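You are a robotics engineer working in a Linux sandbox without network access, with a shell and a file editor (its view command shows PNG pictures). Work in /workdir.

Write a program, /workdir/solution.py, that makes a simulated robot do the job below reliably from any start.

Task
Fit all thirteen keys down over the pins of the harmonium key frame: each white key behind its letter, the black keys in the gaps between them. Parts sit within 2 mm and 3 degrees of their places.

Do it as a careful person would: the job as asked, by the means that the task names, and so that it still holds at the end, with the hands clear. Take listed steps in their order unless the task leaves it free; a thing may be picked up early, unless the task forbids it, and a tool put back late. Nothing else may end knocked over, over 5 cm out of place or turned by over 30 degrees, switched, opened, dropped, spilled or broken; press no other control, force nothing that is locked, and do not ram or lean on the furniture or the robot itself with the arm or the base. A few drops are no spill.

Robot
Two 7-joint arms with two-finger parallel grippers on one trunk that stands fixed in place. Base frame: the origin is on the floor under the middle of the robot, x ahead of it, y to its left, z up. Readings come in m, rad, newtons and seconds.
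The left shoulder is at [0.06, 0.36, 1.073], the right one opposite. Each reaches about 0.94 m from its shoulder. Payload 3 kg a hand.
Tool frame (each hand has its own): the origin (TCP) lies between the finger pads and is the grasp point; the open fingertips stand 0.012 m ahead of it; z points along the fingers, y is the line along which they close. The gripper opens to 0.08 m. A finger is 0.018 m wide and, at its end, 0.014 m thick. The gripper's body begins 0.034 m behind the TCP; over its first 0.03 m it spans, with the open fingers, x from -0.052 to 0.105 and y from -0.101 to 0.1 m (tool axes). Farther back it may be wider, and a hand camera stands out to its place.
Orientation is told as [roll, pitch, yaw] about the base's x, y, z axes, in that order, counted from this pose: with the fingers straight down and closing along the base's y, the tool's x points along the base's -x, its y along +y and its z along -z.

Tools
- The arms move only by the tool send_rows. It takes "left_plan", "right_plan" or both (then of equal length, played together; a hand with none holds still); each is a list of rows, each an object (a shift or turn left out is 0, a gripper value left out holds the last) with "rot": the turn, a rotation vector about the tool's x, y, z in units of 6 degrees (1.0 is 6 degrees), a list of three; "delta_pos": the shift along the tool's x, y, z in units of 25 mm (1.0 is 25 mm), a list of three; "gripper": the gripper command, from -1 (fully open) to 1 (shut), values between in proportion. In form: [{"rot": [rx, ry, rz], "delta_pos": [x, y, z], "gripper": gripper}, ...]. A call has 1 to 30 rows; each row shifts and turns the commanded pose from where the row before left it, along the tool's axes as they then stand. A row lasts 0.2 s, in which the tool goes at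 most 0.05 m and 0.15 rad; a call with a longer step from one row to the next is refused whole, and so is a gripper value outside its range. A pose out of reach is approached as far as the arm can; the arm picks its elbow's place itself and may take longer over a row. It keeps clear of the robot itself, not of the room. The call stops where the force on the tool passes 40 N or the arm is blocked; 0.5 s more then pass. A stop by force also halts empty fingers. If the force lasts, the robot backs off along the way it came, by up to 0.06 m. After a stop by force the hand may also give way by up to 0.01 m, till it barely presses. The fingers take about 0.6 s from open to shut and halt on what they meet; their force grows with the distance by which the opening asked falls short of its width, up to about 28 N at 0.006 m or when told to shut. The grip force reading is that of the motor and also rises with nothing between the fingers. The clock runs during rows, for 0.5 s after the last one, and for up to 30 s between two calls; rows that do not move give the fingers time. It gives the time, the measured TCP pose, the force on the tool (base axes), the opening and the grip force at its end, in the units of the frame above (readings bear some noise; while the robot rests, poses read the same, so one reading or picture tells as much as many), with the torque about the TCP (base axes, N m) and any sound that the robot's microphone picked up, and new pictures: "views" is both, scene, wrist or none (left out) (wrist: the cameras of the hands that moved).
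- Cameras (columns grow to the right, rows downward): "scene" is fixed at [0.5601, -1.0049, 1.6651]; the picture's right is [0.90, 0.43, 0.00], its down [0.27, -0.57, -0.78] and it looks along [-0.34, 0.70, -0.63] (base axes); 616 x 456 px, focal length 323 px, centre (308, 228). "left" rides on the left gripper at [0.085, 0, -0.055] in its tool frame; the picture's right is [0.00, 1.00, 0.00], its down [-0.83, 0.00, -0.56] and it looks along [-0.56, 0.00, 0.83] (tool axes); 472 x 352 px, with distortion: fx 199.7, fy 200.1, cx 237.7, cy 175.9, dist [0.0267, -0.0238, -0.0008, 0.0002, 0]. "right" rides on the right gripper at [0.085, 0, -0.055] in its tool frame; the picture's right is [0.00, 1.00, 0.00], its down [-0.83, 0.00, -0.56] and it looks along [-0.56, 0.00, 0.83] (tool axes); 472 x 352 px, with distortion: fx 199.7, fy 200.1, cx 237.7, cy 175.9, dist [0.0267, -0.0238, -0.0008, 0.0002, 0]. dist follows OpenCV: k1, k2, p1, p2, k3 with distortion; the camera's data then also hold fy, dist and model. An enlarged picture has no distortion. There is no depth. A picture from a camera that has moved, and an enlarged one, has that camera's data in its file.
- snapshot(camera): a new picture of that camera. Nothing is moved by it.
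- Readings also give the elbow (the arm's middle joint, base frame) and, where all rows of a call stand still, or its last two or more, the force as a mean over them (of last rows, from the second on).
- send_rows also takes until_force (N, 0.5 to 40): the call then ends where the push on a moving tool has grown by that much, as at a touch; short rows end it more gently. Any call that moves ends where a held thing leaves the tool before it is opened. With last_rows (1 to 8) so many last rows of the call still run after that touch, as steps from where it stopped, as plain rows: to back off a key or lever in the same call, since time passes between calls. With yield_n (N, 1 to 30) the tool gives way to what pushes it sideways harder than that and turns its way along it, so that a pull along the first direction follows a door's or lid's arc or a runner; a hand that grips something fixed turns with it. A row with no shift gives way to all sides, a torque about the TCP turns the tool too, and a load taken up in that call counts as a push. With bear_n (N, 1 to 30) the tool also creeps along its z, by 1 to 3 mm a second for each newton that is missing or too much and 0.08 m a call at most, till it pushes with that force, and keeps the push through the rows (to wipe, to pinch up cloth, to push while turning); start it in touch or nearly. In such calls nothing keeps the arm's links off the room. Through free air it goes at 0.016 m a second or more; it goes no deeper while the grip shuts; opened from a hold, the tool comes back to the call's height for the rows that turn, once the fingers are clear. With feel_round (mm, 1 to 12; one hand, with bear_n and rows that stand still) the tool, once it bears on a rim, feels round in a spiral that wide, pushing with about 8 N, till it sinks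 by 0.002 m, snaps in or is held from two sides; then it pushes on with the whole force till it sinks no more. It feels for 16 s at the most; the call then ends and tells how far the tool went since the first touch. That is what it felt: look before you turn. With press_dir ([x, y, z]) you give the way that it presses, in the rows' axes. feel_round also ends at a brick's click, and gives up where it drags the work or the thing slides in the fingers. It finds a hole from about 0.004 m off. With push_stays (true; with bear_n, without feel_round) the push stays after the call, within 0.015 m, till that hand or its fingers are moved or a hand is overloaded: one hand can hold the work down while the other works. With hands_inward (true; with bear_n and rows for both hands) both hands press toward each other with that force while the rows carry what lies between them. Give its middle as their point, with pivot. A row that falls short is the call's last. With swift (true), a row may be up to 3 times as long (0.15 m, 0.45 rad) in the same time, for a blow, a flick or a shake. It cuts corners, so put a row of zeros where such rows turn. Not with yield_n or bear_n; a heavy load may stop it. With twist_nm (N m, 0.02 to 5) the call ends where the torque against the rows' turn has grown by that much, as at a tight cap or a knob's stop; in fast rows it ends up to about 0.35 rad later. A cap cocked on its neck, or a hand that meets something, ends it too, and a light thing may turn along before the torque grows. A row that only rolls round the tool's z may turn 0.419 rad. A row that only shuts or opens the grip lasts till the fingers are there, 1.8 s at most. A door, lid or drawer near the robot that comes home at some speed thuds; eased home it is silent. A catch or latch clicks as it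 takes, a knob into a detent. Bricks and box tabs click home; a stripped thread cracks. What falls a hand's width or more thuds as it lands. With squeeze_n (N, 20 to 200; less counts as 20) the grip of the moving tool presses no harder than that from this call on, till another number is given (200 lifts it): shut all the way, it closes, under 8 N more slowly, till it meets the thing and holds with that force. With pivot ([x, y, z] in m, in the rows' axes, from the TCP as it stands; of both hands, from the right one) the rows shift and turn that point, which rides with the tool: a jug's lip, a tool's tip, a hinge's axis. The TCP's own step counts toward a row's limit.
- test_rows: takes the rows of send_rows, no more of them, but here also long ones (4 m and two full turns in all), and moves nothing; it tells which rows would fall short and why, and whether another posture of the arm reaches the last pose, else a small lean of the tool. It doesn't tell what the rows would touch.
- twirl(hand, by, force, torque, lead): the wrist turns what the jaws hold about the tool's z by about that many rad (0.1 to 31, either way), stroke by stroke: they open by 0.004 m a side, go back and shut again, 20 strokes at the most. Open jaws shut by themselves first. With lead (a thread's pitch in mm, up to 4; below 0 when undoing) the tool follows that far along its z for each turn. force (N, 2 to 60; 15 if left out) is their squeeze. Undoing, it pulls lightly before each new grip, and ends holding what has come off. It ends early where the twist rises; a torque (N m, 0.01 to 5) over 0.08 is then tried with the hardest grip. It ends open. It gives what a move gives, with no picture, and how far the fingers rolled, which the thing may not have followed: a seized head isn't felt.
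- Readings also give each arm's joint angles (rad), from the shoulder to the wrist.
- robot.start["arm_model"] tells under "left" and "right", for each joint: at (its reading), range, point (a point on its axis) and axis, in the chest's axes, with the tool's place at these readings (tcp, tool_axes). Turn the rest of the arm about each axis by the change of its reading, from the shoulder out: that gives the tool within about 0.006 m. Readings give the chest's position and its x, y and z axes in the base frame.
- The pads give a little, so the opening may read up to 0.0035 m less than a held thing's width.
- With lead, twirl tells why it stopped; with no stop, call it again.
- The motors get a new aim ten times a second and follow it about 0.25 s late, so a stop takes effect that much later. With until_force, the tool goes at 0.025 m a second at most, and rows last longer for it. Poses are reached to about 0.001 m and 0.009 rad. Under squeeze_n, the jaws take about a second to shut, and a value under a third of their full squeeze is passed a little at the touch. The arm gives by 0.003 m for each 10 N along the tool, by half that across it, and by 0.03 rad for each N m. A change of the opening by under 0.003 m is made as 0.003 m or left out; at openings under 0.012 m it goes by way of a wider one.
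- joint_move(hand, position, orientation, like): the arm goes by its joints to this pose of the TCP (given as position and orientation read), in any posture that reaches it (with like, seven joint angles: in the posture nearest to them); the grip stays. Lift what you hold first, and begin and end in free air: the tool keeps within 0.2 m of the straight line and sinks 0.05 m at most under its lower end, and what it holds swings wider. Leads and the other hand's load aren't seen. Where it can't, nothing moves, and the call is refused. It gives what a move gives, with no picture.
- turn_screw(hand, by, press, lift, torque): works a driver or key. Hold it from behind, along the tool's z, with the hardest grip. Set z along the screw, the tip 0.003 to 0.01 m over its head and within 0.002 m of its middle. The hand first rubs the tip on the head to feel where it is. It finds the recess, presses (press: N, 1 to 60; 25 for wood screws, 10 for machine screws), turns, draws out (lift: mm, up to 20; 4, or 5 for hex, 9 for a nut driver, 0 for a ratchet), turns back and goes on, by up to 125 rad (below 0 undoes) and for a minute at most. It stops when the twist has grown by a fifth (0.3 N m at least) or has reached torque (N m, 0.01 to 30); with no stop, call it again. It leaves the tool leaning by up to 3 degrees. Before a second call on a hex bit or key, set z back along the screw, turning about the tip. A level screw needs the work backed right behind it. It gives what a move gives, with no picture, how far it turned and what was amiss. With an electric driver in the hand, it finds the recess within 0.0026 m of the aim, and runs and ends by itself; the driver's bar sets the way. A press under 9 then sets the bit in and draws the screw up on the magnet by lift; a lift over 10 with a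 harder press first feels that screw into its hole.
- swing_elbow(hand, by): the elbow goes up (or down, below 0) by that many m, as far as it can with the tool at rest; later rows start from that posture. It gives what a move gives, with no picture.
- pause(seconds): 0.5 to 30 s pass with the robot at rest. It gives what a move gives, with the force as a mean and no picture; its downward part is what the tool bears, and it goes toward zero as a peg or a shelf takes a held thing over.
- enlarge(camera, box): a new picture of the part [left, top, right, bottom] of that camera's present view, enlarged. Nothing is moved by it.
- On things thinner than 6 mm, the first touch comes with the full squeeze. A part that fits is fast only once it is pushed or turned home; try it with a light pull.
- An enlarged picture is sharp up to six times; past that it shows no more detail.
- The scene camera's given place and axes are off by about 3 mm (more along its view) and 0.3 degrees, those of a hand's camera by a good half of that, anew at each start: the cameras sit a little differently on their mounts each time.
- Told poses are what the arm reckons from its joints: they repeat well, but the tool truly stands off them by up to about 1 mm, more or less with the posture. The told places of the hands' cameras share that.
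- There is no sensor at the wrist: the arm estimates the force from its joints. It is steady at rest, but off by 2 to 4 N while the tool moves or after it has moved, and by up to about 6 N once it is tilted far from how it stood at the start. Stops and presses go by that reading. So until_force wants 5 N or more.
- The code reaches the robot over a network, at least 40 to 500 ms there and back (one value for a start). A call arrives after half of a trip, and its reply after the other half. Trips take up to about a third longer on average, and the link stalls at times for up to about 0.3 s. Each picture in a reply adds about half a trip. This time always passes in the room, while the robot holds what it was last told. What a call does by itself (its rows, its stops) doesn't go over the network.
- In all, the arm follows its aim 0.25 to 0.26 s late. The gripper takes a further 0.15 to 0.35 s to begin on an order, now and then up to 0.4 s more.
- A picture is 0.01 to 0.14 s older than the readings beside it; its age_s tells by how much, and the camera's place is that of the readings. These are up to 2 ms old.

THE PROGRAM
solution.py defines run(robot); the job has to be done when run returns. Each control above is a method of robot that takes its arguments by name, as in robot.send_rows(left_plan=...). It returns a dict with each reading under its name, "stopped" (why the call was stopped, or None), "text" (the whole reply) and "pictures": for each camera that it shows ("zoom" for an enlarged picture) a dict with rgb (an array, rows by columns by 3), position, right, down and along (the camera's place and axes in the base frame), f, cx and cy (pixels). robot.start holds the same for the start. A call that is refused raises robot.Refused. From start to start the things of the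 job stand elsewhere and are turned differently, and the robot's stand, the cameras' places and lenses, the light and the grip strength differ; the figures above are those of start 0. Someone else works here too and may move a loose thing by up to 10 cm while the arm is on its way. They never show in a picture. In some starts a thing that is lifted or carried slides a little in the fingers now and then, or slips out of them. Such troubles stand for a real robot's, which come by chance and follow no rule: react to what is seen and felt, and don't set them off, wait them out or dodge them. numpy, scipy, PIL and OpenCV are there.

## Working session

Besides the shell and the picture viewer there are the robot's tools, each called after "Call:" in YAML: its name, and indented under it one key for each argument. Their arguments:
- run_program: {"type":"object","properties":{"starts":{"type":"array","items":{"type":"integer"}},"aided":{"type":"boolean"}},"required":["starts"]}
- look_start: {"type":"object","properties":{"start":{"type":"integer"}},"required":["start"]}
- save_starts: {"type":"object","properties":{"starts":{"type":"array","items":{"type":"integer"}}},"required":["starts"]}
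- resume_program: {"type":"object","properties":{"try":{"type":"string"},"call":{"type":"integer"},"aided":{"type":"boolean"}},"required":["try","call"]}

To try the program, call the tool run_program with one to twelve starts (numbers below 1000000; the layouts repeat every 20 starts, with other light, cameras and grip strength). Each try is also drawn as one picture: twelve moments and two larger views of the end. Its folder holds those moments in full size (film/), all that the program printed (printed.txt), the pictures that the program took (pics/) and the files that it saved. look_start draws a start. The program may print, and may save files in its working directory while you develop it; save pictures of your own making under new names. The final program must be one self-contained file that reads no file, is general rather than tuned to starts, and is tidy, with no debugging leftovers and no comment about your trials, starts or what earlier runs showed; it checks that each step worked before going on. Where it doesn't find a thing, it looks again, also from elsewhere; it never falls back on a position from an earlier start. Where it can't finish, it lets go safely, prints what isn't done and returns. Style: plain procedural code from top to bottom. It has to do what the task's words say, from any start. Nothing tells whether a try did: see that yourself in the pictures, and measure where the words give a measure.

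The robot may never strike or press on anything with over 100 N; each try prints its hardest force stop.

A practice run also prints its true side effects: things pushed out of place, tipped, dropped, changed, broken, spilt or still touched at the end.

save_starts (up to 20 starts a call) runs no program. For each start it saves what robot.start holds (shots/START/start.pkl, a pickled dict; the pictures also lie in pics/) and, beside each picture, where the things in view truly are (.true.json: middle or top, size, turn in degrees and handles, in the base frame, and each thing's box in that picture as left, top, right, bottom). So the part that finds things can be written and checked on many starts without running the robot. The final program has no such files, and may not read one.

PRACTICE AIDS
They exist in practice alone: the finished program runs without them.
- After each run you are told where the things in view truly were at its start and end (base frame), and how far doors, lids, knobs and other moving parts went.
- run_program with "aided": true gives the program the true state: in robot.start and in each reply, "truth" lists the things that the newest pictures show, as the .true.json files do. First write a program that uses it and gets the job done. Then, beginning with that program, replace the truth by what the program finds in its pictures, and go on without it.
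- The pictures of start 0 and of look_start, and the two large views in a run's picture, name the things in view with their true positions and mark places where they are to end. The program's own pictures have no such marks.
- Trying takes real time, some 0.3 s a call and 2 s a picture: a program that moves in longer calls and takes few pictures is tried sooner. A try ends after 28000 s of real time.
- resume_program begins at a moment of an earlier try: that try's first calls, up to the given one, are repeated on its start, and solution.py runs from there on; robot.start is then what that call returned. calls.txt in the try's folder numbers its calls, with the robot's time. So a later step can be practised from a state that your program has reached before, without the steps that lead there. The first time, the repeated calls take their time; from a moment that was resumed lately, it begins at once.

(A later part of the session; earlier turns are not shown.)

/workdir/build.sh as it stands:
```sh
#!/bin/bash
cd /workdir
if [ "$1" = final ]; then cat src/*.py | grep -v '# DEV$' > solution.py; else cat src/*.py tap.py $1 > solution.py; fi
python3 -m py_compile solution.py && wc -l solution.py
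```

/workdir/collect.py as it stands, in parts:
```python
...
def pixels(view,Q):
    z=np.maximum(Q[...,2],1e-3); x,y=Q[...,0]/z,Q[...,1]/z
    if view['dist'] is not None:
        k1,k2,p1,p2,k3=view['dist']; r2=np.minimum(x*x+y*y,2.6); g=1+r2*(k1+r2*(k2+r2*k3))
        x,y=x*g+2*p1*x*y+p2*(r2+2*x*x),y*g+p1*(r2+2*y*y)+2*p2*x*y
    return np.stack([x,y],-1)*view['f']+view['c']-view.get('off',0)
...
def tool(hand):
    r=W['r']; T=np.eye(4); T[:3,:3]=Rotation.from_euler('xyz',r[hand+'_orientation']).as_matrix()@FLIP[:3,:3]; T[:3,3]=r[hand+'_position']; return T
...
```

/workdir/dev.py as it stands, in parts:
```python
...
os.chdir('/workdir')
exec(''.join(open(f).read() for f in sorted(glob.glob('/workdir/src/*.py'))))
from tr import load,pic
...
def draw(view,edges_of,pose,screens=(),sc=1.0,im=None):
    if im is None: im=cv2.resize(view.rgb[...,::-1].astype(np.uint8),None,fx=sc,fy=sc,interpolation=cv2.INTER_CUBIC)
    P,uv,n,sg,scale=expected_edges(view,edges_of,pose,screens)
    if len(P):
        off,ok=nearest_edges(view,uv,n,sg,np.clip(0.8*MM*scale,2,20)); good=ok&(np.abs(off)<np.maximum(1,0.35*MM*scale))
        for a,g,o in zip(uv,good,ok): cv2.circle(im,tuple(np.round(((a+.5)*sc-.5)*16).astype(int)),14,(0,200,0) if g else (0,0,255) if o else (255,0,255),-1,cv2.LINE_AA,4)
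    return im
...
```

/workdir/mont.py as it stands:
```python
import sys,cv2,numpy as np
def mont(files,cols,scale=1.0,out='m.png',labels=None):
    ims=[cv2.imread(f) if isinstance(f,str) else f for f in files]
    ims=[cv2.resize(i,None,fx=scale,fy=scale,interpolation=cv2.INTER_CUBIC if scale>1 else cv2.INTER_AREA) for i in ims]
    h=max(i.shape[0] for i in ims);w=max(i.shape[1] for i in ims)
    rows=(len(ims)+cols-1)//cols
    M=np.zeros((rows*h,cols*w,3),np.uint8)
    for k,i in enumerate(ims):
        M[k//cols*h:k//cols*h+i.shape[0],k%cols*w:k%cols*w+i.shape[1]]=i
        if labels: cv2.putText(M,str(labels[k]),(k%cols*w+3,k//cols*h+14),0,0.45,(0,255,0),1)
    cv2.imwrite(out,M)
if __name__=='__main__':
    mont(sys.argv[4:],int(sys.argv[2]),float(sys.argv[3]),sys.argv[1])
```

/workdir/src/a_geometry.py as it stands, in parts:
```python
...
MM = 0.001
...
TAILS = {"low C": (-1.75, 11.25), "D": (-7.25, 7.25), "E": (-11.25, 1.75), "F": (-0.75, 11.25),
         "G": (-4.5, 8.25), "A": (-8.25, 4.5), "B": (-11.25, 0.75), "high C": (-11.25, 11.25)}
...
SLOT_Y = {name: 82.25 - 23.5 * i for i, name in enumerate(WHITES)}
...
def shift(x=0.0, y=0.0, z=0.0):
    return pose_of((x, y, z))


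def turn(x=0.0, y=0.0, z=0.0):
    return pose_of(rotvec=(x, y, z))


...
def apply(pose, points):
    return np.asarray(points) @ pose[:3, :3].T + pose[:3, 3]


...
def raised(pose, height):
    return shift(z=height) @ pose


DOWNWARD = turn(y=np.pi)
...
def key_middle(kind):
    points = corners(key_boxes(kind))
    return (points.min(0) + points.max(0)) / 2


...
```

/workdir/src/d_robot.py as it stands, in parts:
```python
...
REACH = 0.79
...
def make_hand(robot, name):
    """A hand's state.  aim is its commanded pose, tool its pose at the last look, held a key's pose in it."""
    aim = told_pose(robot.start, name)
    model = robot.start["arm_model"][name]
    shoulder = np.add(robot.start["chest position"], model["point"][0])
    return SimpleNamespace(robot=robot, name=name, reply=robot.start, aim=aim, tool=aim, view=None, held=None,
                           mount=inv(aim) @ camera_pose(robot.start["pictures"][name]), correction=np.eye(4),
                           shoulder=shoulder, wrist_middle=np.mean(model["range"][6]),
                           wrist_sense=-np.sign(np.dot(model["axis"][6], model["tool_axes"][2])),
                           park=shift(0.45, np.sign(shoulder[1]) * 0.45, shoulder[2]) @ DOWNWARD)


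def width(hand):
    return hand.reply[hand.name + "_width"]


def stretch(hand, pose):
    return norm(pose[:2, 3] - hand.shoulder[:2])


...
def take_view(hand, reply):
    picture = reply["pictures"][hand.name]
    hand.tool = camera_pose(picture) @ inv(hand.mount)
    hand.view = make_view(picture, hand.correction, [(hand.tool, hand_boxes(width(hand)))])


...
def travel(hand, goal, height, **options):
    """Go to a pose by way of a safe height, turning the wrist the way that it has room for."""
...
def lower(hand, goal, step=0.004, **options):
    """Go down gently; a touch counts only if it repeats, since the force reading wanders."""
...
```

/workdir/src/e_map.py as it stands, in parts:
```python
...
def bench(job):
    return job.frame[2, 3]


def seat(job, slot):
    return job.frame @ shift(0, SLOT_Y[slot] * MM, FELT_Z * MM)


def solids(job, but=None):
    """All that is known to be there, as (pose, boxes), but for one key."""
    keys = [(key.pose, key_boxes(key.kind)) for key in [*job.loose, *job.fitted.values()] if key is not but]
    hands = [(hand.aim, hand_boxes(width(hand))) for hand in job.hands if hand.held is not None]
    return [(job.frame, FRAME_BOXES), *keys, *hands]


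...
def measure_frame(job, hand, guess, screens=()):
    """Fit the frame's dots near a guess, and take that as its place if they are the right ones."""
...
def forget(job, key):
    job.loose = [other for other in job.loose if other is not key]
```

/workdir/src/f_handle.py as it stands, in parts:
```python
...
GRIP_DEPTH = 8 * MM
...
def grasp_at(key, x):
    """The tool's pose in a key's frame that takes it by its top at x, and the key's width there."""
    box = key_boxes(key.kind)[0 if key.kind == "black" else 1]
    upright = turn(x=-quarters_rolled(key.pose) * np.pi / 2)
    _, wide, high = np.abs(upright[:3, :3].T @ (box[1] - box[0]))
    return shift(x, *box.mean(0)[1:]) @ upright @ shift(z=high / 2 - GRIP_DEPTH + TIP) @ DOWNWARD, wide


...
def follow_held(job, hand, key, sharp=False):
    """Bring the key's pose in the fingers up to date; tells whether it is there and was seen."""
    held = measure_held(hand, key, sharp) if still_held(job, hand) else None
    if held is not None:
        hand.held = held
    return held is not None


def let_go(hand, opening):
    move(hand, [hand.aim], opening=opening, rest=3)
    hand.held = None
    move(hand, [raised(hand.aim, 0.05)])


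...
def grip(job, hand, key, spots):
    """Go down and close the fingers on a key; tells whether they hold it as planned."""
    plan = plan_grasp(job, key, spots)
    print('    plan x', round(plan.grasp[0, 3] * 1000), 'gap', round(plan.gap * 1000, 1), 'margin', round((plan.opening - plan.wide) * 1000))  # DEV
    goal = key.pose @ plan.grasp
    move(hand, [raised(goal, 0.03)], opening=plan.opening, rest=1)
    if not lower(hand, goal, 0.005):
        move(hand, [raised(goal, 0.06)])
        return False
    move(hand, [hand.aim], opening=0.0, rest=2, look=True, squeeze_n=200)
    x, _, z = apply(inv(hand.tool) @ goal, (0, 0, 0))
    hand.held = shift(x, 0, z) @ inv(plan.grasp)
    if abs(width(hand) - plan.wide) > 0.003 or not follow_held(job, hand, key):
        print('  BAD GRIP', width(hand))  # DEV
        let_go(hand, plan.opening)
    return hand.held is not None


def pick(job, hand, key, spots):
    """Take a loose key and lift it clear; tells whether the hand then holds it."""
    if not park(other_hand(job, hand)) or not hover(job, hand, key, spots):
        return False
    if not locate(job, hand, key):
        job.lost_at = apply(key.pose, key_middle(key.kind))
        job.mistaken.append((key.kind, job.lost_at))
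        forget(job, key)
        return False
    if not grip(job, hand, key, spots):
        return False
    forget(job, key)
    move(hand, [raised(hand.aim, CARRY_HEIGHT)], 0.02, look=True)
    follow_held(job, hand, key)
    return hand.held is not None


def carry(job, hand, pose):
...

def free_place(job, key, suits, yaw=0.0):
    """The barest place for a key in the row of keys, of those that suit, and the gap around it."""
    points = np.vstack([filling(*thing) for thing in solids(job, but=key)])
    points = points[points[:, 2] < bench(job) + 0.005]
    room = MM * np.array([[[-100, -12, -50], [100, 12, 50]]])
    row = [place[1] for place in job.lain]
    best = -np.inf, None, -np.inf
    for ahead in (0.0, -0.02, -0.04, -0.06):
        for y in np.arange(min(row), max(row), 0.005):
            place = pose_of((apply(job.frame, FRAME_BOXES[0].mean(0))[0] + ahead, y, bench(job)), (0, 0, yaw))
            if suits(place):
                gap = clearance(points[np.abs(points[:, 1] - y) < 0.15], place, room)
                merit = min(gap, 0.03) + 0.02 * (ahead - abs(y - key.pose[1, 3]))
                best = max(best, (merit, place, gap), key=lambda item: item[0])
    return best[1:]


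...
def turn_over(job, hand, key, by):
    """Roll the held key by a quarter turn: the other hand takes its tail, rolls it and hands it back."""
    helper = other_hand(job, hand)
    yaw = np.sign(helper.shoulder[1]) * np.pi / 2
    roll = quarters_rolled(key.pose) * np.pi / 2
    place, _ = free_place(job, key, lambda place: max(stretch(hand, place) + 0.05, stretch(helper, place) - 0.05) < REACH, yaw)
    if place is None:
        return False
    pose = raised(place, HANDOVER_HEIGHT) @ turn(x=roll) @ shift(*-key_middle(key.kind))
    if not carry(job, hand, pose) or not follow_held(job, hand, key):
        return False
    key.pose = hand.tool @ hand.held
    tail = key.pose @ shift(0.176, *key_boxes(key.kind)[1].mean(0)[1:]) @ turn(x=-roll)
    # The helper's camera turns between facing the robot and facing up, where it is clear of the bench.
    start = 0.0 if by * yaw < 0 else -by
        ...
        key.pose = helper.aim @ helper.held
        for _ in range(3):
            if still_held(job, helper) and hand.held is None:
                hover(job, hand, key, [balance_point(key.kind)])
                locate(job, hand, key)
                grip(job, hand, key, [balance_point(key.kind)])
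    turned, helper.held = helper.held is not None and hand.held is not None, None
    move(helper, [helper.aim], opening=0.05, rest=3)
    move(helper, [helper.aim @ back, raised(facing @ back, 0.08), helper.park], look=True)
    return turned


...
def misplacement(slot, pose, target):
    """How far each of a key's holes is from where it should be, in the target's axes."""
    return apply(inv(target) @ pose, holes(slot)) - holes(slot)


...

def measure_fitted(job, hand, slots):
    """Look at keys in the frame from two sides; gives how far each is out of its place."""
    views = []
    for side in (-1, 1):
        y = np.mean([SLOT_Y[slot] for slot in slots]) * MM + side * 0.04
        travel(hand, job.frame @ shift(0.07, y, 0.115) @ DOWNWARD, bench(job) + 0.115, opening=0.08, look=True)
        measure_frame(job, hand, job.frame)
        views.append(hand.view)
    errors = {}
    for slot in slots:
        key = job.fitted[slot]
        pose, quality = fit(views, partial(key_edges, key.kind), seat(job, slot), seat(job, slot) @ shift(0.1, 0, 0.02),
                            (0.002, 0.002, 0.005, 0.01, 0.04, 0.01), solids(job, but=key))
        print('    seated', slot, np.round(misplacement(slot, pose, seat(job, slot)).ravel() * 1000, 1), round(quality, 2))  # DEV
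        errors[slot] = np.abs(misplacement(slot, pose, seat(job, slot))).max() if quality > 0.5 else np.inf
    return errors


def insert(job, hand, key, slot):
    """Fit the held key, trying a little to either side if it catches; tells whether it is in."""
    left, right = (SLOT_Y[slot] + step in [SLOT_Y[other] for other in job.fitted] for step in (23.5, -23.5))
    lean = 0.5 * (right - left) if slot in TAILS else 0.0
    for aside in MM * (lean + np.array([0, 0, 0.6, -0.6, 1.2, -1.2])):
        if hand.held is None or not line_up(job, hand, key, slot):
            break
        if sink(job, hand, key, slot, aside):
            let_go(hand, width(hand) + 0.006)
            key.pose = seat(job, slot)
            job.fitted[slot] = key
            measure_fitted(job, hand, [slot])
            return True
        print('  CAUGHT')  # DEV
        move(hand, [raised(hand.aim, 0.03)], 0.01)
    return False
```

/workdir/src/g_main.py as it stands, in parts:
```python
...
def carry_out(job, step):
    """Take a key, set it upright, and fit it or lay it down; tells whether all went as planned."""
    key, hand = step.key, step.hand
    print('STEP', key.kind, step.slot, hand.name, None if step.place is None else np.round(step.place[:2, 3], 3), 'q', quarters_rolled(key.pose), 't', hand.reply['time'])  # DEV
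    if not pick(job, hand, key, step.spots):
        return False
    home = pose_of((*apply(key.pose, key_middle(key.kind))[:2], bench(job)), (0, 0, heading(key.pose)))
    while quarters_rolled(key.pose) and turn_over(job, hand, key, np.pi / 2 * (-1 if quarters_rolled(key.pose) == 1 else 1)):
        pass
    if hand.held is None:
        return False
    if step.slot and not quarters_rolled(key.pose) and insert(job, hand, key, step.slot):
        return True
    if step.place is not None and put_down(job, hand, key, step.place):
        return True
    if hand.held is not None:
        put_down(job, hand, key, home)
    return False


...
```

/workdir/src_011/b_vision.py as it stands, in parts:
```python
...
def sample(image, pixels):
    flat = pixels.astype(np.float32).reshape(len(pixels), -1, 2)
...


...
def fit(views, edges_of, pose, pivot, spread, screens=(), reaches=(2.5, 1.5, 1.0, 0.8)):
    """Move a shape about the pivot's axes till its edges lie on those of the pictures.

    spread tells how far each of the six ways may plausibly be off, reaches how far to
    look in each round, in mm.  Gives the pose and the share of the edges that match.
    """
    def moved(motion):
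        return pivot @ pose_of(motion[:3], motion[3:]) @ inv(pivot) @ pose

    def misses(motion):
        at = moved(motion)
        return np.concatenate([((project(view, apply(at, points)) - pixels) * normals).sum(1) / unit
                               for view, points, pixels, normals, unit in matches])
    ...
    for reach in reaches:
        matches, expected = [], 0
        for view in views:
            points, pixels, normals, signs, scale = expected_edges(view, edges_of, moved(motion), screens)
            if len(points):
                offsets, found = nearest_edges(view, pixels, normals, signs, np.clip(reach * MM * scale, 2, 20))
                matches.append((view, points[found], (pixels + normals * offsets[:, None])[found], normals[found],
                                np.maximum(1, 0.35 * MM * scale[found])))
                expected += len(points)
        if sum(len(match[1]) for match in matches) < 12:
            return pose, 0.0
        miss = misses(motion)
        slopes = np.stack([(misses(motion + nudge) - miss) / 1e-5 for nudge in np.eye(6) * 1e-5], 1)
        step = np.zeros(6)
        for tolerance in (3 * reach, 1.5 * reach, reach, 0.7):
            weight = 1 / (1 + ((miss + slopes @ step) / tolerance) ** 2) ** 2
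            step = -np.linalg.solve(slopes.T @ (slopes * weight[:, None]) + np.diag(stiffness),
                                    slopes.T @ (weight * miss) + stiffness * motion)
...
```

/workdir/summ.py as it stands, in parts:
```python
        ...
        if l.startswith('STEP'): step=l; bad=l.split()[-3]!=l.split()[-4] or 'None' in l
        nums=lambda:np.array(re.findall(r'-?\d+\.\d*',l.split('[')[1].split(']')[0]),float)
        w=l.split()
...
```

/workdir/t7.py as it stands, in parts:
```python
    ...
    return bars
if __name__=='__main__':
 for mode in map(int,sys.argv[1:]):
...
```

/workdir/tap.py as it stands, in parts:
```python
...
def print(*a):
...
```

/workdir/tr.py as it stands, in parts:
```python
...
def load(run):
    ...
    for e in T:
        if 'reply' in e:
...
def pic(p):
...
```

Call:
run_program:
  starts: [0]
  aided: true

```text
start 0: the program ran to its end; ended at 310 s after 112 calls; force stops 0; side effects: none; picture: runs/013_start0/film.png
truly, at the start (base frame, m): harmonium key frame middle [0.598, -0.044, 0.826], turned -92.0 degrees; white low c key middle [0.626, -0.298, 0.81], turned -90.0 degrees; black key middle [0.713, 0.146, 0.816], turned -92.0 degrees; white d key middle [0.591, -0.456, 0.81], turned -90.0 degrees; black key middle [0.649, -0.251, 0.816], turned -91.0 degrees; white e key middle [0.637, 0.308, 0.81], turned -89.0 degrees; white f key middle [0.697, 0.408, 0.81], turned -77.0 degrees; black key middle [0.645, 0.343, 0.816], turned -90.0 degrees; white g key middle [0.612, 0.106, 0.81], turned -90.0 degrees; black key middle [0.587, -0.394, 0.816], turned -102.0 degrees; white a key middle [0.602, -0.204, 0.81], turned -94.0 degrees; black key middle [0.639, 0.245, 0.816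], turned -75.0 degrees; white b key middle [0.627, -0.341, 0.81], turned -90.0 degrees; white high c key middle [0.666, 0.185, 0.81], turned -92.0 degrees; lighter trigger middle [0.775, -0.352, 0.83], slid to -0.0 (shut 0.0, open 0.003); long gas lighter middle [0.775, -0.384, 0.812], turned -90.0 degrees
truly, at the end (base frame, m): harmonium key frame middle [0.598, -0.044, 0.826], turned -92.0 degrees; white low c key middle [0.626, -0.298, 0.81], turned -90.0 degrees; black key middle [0.713, 0.146, 0.816], turned -92.0 degrees; white d key middle [0.591, -0.456, 0.81], turned -90.0 degrees; black key middle [0.649, -0.251, 0.816], turned -91.0 degrees; white e key middle [0.637, 0.308, 0.81], turned -89.0 degrees; white f key middle [0.698, 0.408, 0.81], turned -77.0 degrees; black key middle [0.645, 0.343, 0.816], turned -90.0 degrees; white g key middle [0.612, 0.106, 0.81], turned -90.0 degrees; black key middle [0.586, -0.394, 0.816], turned -102.0 degrees; white a key middle [0.602, -0.204, 0.81], turned -94.0 degrees; black key middle [0.639, 0.245, 0.816], turned -75.0 degrees; white b key middle [0.627, -0.341, 0.81], turned -90.0 degrees; white high c key middle [0.666, 0.185, 0.81], turned -92.0 degrees; lighter trigger middle [0.775, -0.352, 0.83], slid to -0.0 (shut 0.0, open 0.003); long gas lighter middle [0.775, -0.384, 0.812], turned -90.0 degrees
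truly, parts that move: lighter trigger slides from 0 (shut) to 3 (open) mm: -0 at the start, -0 to -0 on the way, -0 at the end; music box lid turns from 0 (shut) to 100 (open) degrees: -0 at the start, -0 to -0 on the way, -0 at the end; typewriter stop key slides from 0 (shut) to 12 (open) mm: -0 at the start, -0 to -0 on the way, -0 at the end; typewriter comma key slides from 0 (shut) to 12 (open) mm: -0 at the start, -0 to -0 on the way, -0 at the end; typewriter space bar slides from 0 (shut) to 10 (open) mm: -0 at the start, -0 to -0 on the way, -0 at the end; typewriter M key slides from 0 (shut) to 12 (open) mm: -0 at the start, -0 to -0 on the way, -0 at the end; typewriter C key slides from 0 (shut) to 12 (open) mm: -0 at the start, -0 to -0 on the way, -0 at the end; typewriter N key slides from 0 (shut) to 12 (open) mm: -0 at the start, -0 to -0 on the way, -0 at the end
```

```bash
cd /workdir && grep -v spotted runs/013_start0/log.txt | cut -c1-150 | sed 's/  */ /g'; python3 tr.py 013_start0 "STEP test" 0 42 1 >/dev/null
```

```text
 pads right [ 1.4 0.09 -2.06] 0.98
 pads left [-0.17 -0.97 -0.52] 0.9
 frame right [ 0.9 0.3 0.8 0.1 -0. -1.3] 0.99 0.03
STEP test F left [1]
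 confirm F [ 0.7 1. -0.3 -0.1 3.7 -1.3] 0.99 -0.3
 plan x 82 gap 19.8 margin 8
 held [-0.6 0. 0.7 -0. -8. 0. ] [0.99, 0.99] 0.0115
 held [-0.2 -0. 0.2 0. -1.2 0. ] [0.98, 0.98] 0.0115
 held [ 0.3 0.1 -0.2 -0. 1.7 0. ] [0.91, 0.91] 0.0115
 helper 0.012 [1.9, 1.0, 0.4] [0.546, 0.723, 0.243, 1.67, 2.066, 1.0, 0.557]
 confirm F [ 0.2 0.7 1.3 -0.2 -3.1 -0.4] 0.83 160.2
 plan x 82 gap 29.8 margin 8
 held [-0.4 0.1 0.4 -0. 15.5 0. ] [0.7, 0.72] 0.0196
 TURNED True 1
 held [ 0.2 0. -0.2 0. -14.2 0. ] [0.65, 0.78] 0.0196
STEP test F left [-1]
 confirm F [ 1.6 -0.6 -0.4 0.2 -5.9 -6.7] 0.9 14.0
 plan x 82 gap 18.0 margin 8
 held [ 1.2 0.1 -0.2 -0. -5.7 0. ] [0.77, 0.85] 0.0196
 held [ 0. 0. 0.5 0. -5.9 0. ] [0.82, 0.78] 0.0196
 held [ 0. 0.1 -0.5 -0. 4.4 0. ] [0.8, 0.8] 0.0196
 helper 0.012 [0.1, 0.5, 0.3] [0.688, 0.684, 0.077, 1.7, 2.14, 1.059, -0.988]
 confirm F [-0.1 -0.9 -1.1 -0. 1.8 0.8] 0.96 159.9
 plan x 82 gap 36.6 margin 8
 held [ -0.4 0.1 0.5 -0. -10.5 0. ] [0.99, 0.99] 0.0115
 TURNED True 0
 held [-0.1 -0. 0.1 -0. -1.6 0. ] [0.98, 0.98] 0.0115
STEP test black right [-1]
 confirm black [-1.2 0. 0.6 -0.4 -0.7 -2.8] 1.0 -0.3
 plan x 102 gap 10.7 margin 8
 held [ 0.2 -0.2 -0.3 -0. -8.5 0. ] [0.97, 0.97] 0.0106
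 held [-0.1 -0.1 0.1 -0. -2.1 0. ] [0.94, 0.94] 0.0106
 held [-0.1 -0. 0.2 -0. -1.5 0. ] [0.93, 0.92] 0.0106
 helper 0.0123 [2.1, -1.4, 1.4] [0.71, 0.754, 0.035, 1.607, 2.129, 1.066, 0.621]
 confirm black [-0.3 -1.9 0.7 0.2 9.6 3.5] 0.99 160.2
 plan x 102 gap 24.6 margin 8
 held [ 1. -0. -1.7 0. 28.7 -0. ] [0.71, 0.65] 0.0314
 TURNED True 3
 held [ -1.4 -0. 1.9 0. -40.5 -0. ] [0.69, 0.74] 0.0314
STEP test black right [1]
 confirm black [-0.8 -0.3 -1. -0.1 -3.5 4.2] 1.0 6.4
 plan x 102 gap 2.2 margin 8
 held [ 0.3 -0.2 -0.1 0. 1.6 -0. ] [0.94, 0.94] 0.0314
 held [-0.1 -0. 0.1 0. -2. -0. ] [0.92, 0.92] 0.0314
 held [ 0.1 -0. 0. 0. -1.8 -0. ] [0.97, 0.97] 0.0314
 helper 0.0123 [1.0, -0.3, 1.7] [0.86, 0.768, -0.164, 1.585, 2.19, 1.133, -0.876]
 confirm black [ 1.2 -0.2 0.7 -0.3 -5.6 -6.2] 0.98 156.4
 plan x 102 gap 47.7 margin 8
 held [ 0.5 -0.2 0.2 0. -4.6 -0. ] [0.62, 0.62] 0.0106
 TURNED True 0
 held [ 0. -0.1 -0.1 0. 1.2 -0. ] [0.97, 0.97] 0.0106
```

View /workdir/v/a.png

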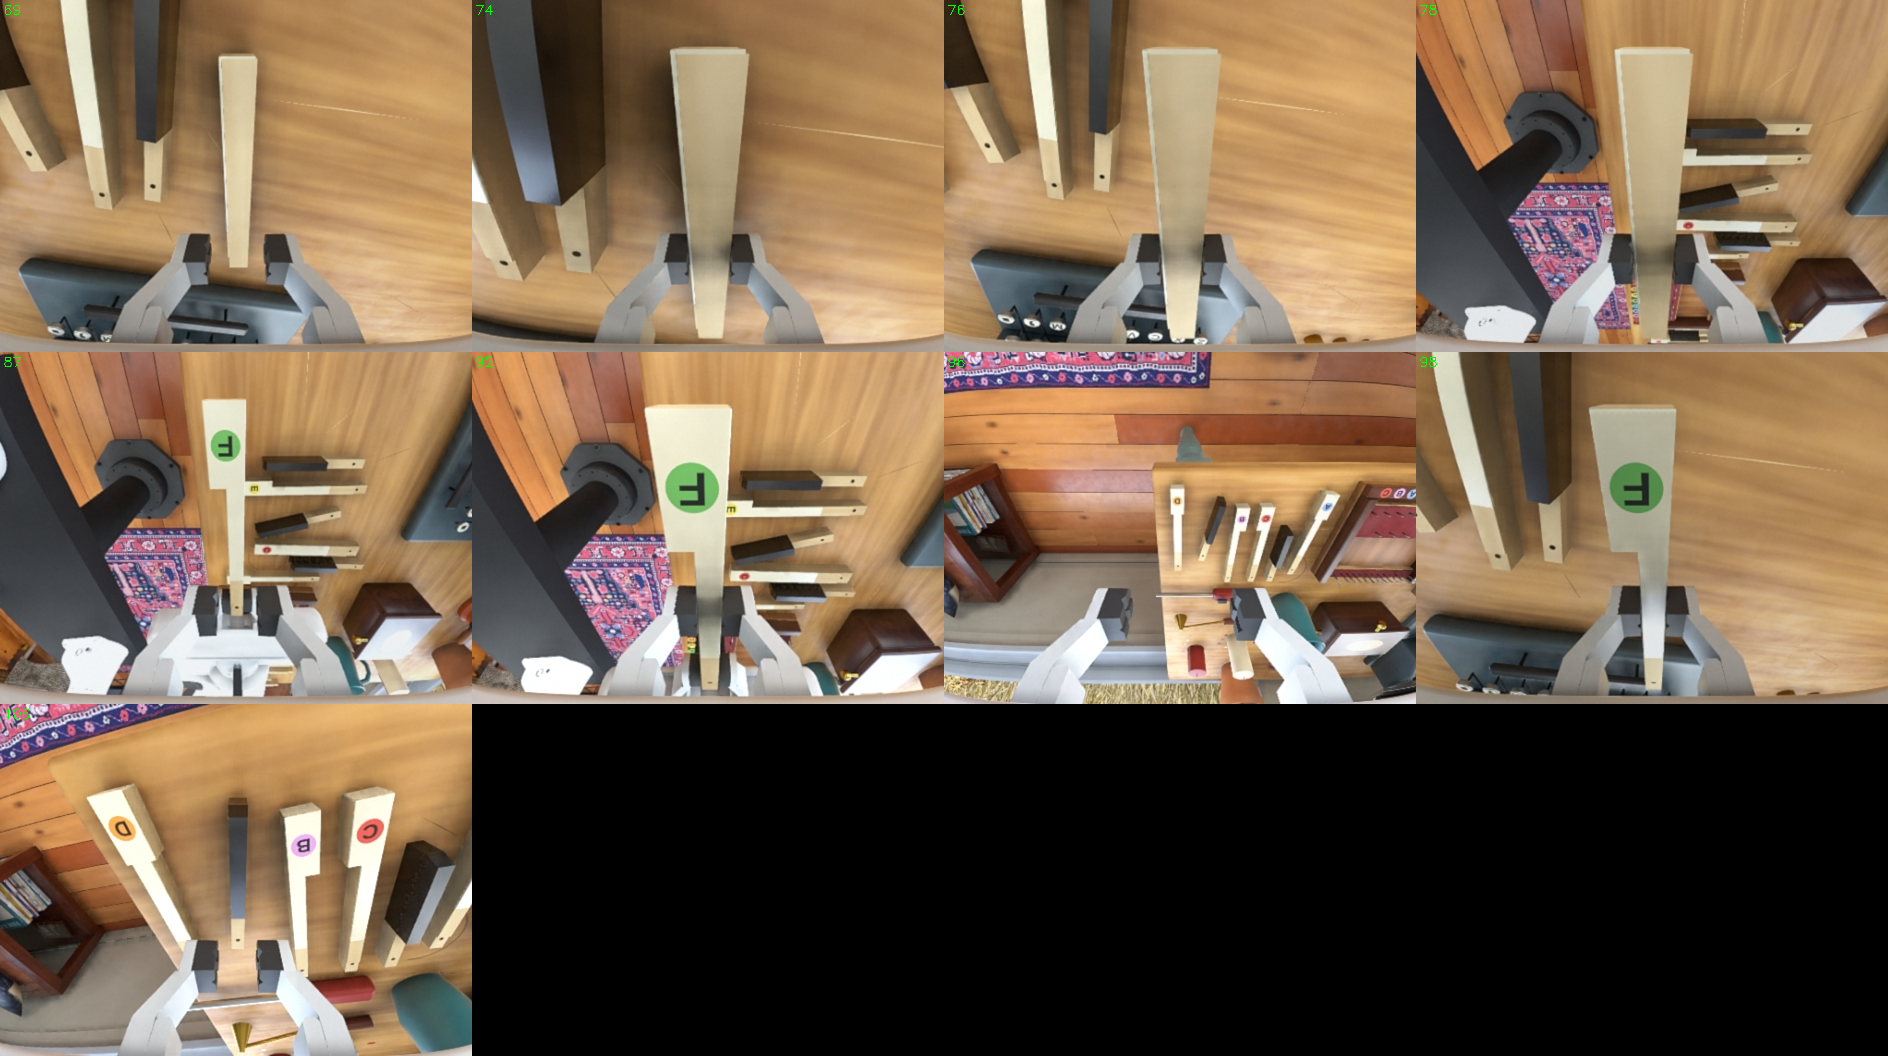

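```bash
cd /workdir && grep -l "BAD GRIP" runs/011*/log.txt; cat > t12.py <<'E'
from dev import *
import sys,re,builtins
# draws in-hand fits whose note matches
def replay(run):
    T=load(run); start=T[0]['reply']; hands={}
    for n in ('left','right'):
        hands[n]=make_hand(SimpleNamespace(start=start),n)
    return T,hands
def set_corr(T,hands):
    for e in T:
        n=e.get('note','')
        if 'pads' in n:
            h=hands[n.split()[1]]; d=np.array(re.findall(r'-?\d+\.\d*',n.split('[')[1].split(']')[0]),float)*MM
            h.correction=inv(h.mount)@inv(shift(*d))@h.mount
def at(T,hands,i):
    while not any(c in ('left','right') for c in T[i].get('reply',{}).get('pictures',{})): i-=1
    r=T[i]['reply']; n=[c for c in r['pictures'] if c in hands][0]; h=hands[n]; pic(r['pictures'][n])
    if n+'_width' in r: h.reply=r
    take_view(h,r); return h
if __name__=='__main__':
    T,hands=replay(sys.argv[1]); set_corr(T,hands); ims=[]
    for i,e in enumerate(T):
        n=e.get('note','')
        if n.startswith('STEP'): kind=re.match(r'STEP (low C|high C|\w+)',n).group(1)
        if 'plan x' in n: x=int(n.split()[2])*MM
        if n.strip().startswith('held') and 'sharp' not in n and max(map(float,n.split('[')[2].split(']')[0].split(',')))<float(sys.argv[2]):
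            h=at(T,hands,i); key=SimpleNamespace(kind=kind,pose=np.eye(4)); h.held=inv(grasp_at(key,x)[0])
            pose,q=fit([h.view],partial(key_edges,kind),h.tool@h.held,h.tool,(0.002,1e-4,.001,1e-4,.02,1e-4),reaches=(1.5,1,.7,.6))
            print(i,kind,n,round(q,2)); ims.append(draw(h.view,partial(key_edges,kind),pose,sc=2.5)[:,390:790])
    mont(ims[:4],4,1,'v/a.png')
E
for r in 17 104 109; do python3 t12.py 011_start$r 0.72 2>&1 | tail -8; done
```

```text
runs/011_start104/log.txt
Traceback (most recent call last):
  File "/workdir/t12.py", line 30, in <module>
    mont(ims[:4],4,1,'v/a.png')
    ~~~~^^^^^^^^^^^^^^^^^^^^^^^
  File "/workdir/mont.py", line 5, in mont
    h=max(i.shape[0] for i in ims);w=max(i.shape[1] for i in ims)
ValueError: max() iterable argument is empty
262 D     held  [-0.6 -0.1  0.8  0.  -4.7  0. ] [0.57, 0.45] 0.0141 0.58
273 D     held  [ 0.1 -0.1  0.3  0.  -3.8  0. ] [0.65, 0.47] 0.0141 0.66
526 black     held  [ 0.  -0.1 -0.1 -0.   6.8 -0. ] [0.66, 0.58] 0.0106 0.66
212 D     held  [-0.5 -0.2  0.2  0.  -6.7 -0. ] [0.68, 0.48] 0.014 0.68
```

```bash
cd /workdir && python3 t12.py 011_start104 0.72 >/dev/null
```

```text
(no output)
```

View /workdir/v/a.png

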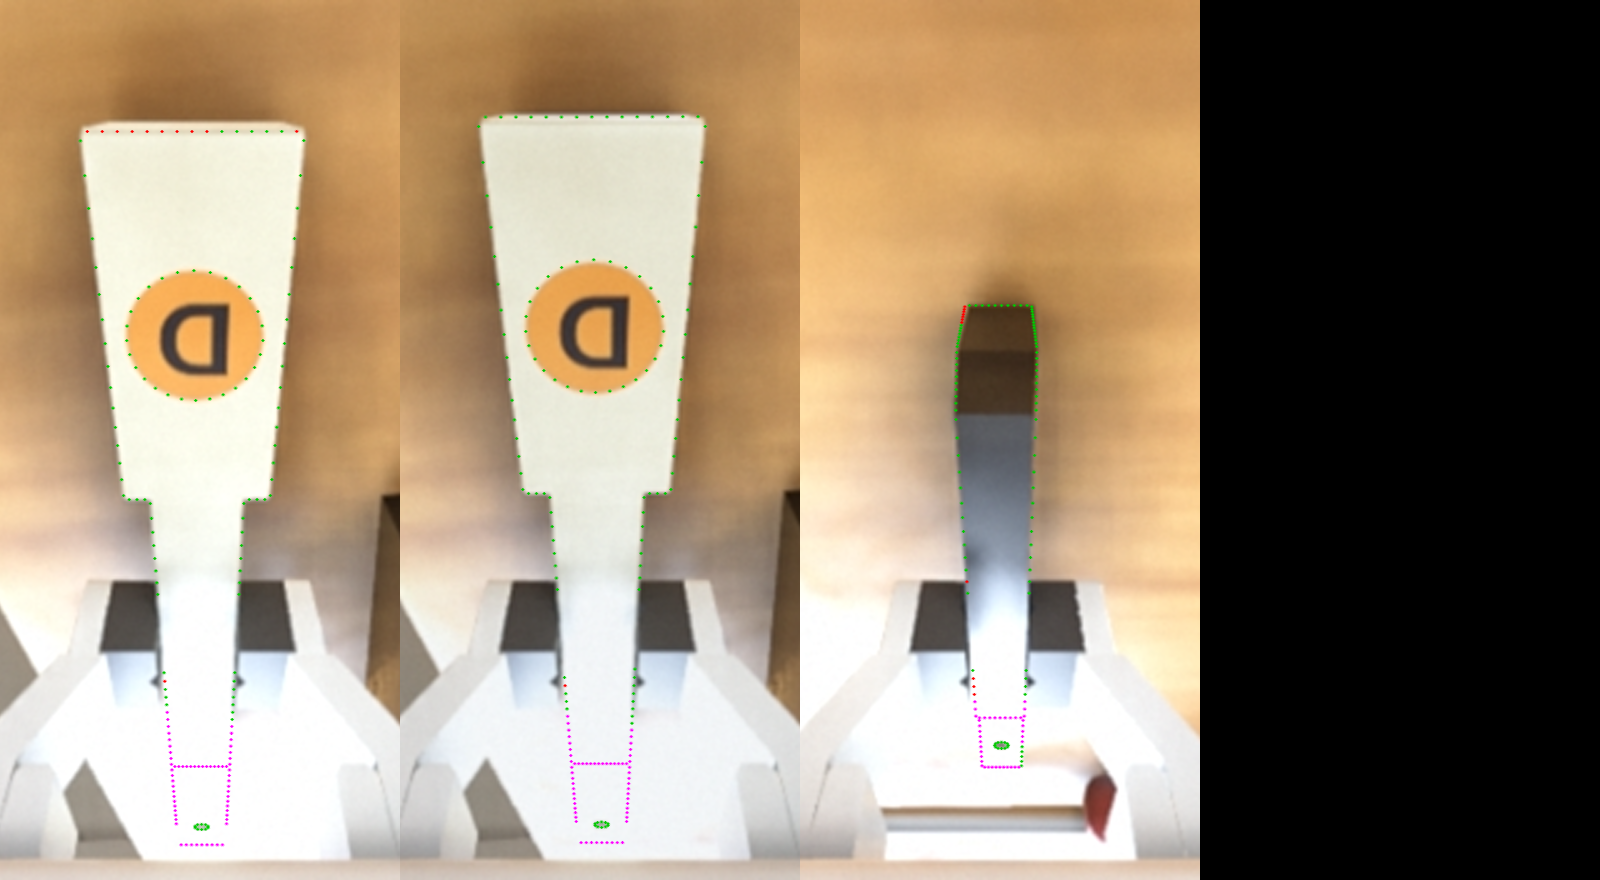

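```bash
cd /workdir && python3 - <<'E'
def sub(f,a,b):
    s=open('/workdir/src/'+f).read(); assert s.count(a)==1,(f,a,s.count(a)); open('/workdir/src/'+f,'w').write(s.replace(a,b))
sub('b_vision.py','''                expected += len(points)
''','''                flanks = pixels[:, None] + np.array([[-0.014], [0], [0.014]]) * (normals * scale[:, None])[:, None]
                in_glare = ~found & (sample(view.rgb, flanks).min((1, 2)) > 195)
                expected += max(len(points) - in_glare.sum(), 0.7 * len(points))
''')
sub('b_vision.py','''Gives the pose and the share of the edges that match.''','''Gives the pose and the share of the edges that match,
    leaving aside those that glare washes out.''')
s=open('src/f_handle.py').read()
def between(s,a,b,new):
    i,j=s.index(a),s.index(b); return s[:i]+new+s[j:]
s=s.replace('''    if abs(width(hand) - plan.wide) > 0.003 or not follow_held(job, hand, key):''','''    if abs(width(hand) - plan.wide) > 0.003:''')
s=s.replace('''    if not grip(job, hand, key, spots):
        return False
    forget(job, key)
''','''    if not grip(job, hand, key, spots):
        return False
    if not follow_held(job, hand, key):
        print('  NOT SEEN')  # DEV
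        let_go(hand, width(hand) + 0.008)
        return False
    forget(job, key)
''')
s=s.replace('def free_place(job, key, suits, yaw=0.0):','def free_place(job, key, suits, yaw=0.0, depths=(0.0, -0.02, -0.04, -0.06)):').replace('for ahead in (0.0, -0.02, -0.04, -0.06):','for ahead in depths:')
s=s.replace('''    place, _ = free_place(job, key, lambda place: max(stretch(hand, place) + 0.05, stretch(helper, place) - 0.05) < REACH, yaw)
''','''    place, _ = free_place(job, key, lambda at: max(stretch(hand, at) + 0.05, stretch(helper, at) - 0.06) < REACH, yaw, [0.0])
''')
s=s.replace("helper.park], look=True)","helper.park])")
s=between(s,'def measure_fitted','def insert(','''def measure_fitted(job, hand, slot):
    """Look at a key in the frame from two sides; gives its pose, or None if it isn't there."""
    key, views = job.fitted[slot], []
    for side in (-1, 1):
        above = job.frame @ shift(0.07, SLOT_Y[slot] * MM + side * 0.04, 0.115) @ DOWNWARD
        above[:2, 3] += (hand.shoulder - above[:3, 3])[:2] * max(0.0, 1 - REACH / stretch(hand, above))
        travel(hand, above, above[2, 3], opening=0.08, look=True)
        measure_frame(job, hand, job.frame)
        views.append(hand.view)
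    fits = []
    for front, rear in ((0, 0), (0.006, 0.006), (0.014, 0), (0.014, 0.014), (0, 0.026), (0.014, 0.026)):
        guess = seat(job, slot) @ shift(0.026, 0, front) @ turn(y=(front - rear) / 0.15) @ shift(-0.026)
        fits.append(fit(views, partial(key_edges, key.kind), guess, guess @ shift(0.1, 0, 0.02),
                        (0.002, 0.002, 0.005, 0.01, 0.04, 0.01), solids(job, but=key)))
        if fits[-1][1] > 0.8:
            break
    pose, quality = max(fits, key=lambda item: item[1])
    print('    seated', slot, np.round(misplacement(slot, pose, seat(job, slot)).ravel() * 1000, 1), round(quality, 2))  # DEV
    return pose if quality > 0.55 else None


def check_fitted(job, hand, slot):
    """Make sure that a key is down on its pins, pressing it gently if it is only stuck on them."""
    key = job.fitted[slot]
    for pressed in (False, True):
        pose = measure_fitted(job, hand, slot)
        if pose is None:
            continue
        error = misplacement(slot, pose, seat(job, slot))
        if np.abs(error[:, :2]).max() < 0.002 and error[:, 2].max() < 0.0015:
            return True
        if pressed or error[:, 2].max() > 0.011:
            break
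        print('  PRESS')  # DEV
        top = seat(job, slot) @ grasp_at(key, 0.03 if slot in TAILS else 0.1)[0] @ shift(z=-GRIP_DEPTH)
        travel(hand, raised(top, 0.025), bench(job) + 0.115, opening=0.0)
        lower(hand, raised(top, -0.002), 0.002)
    del job.fitted[slot]
    if pose is None:
        job.lost_at = apply(key.pose, key_middle(key.kind))
    else:
        key.pose = pose
        job.loose.append(key)
    return False


''')
s=s.replace('''            measure_fitted(job, hand, [slot])
            return True
''','''            return check_fitted(job, hand, slot)
''')
open('src/f_handle.py','w').write(s)
sub('g_main.py','''    if step.place is not None and put_down''','''    if hand.held is not None and step.place is not None and put_down''')
E
python3 t12.py 011_start104 0.72;  python3 t12.py 011_start109 0.72; ./build.sh
```

```text
262 D     held  [-0.6 -0.1  0.8  0.  -4.7  0. ] [0.57, 0.45] 0.0141 0.82
273 D     held  [ 0.1 -0.1  0.3  0.  -3.8  0. ] [0.65, 0.47] 0.0141 0.94
526 black     held  [ 0.  -0.1 -0.1 -0.   6.8 -0. ] [0.66, 0.58] 0.0106 0.83
212 D     held  [-0.5 -0.2  0.2  0.  -6.7 -0. ] [0.68, 0.48] 0.014 0.93
1186 solution.py
```

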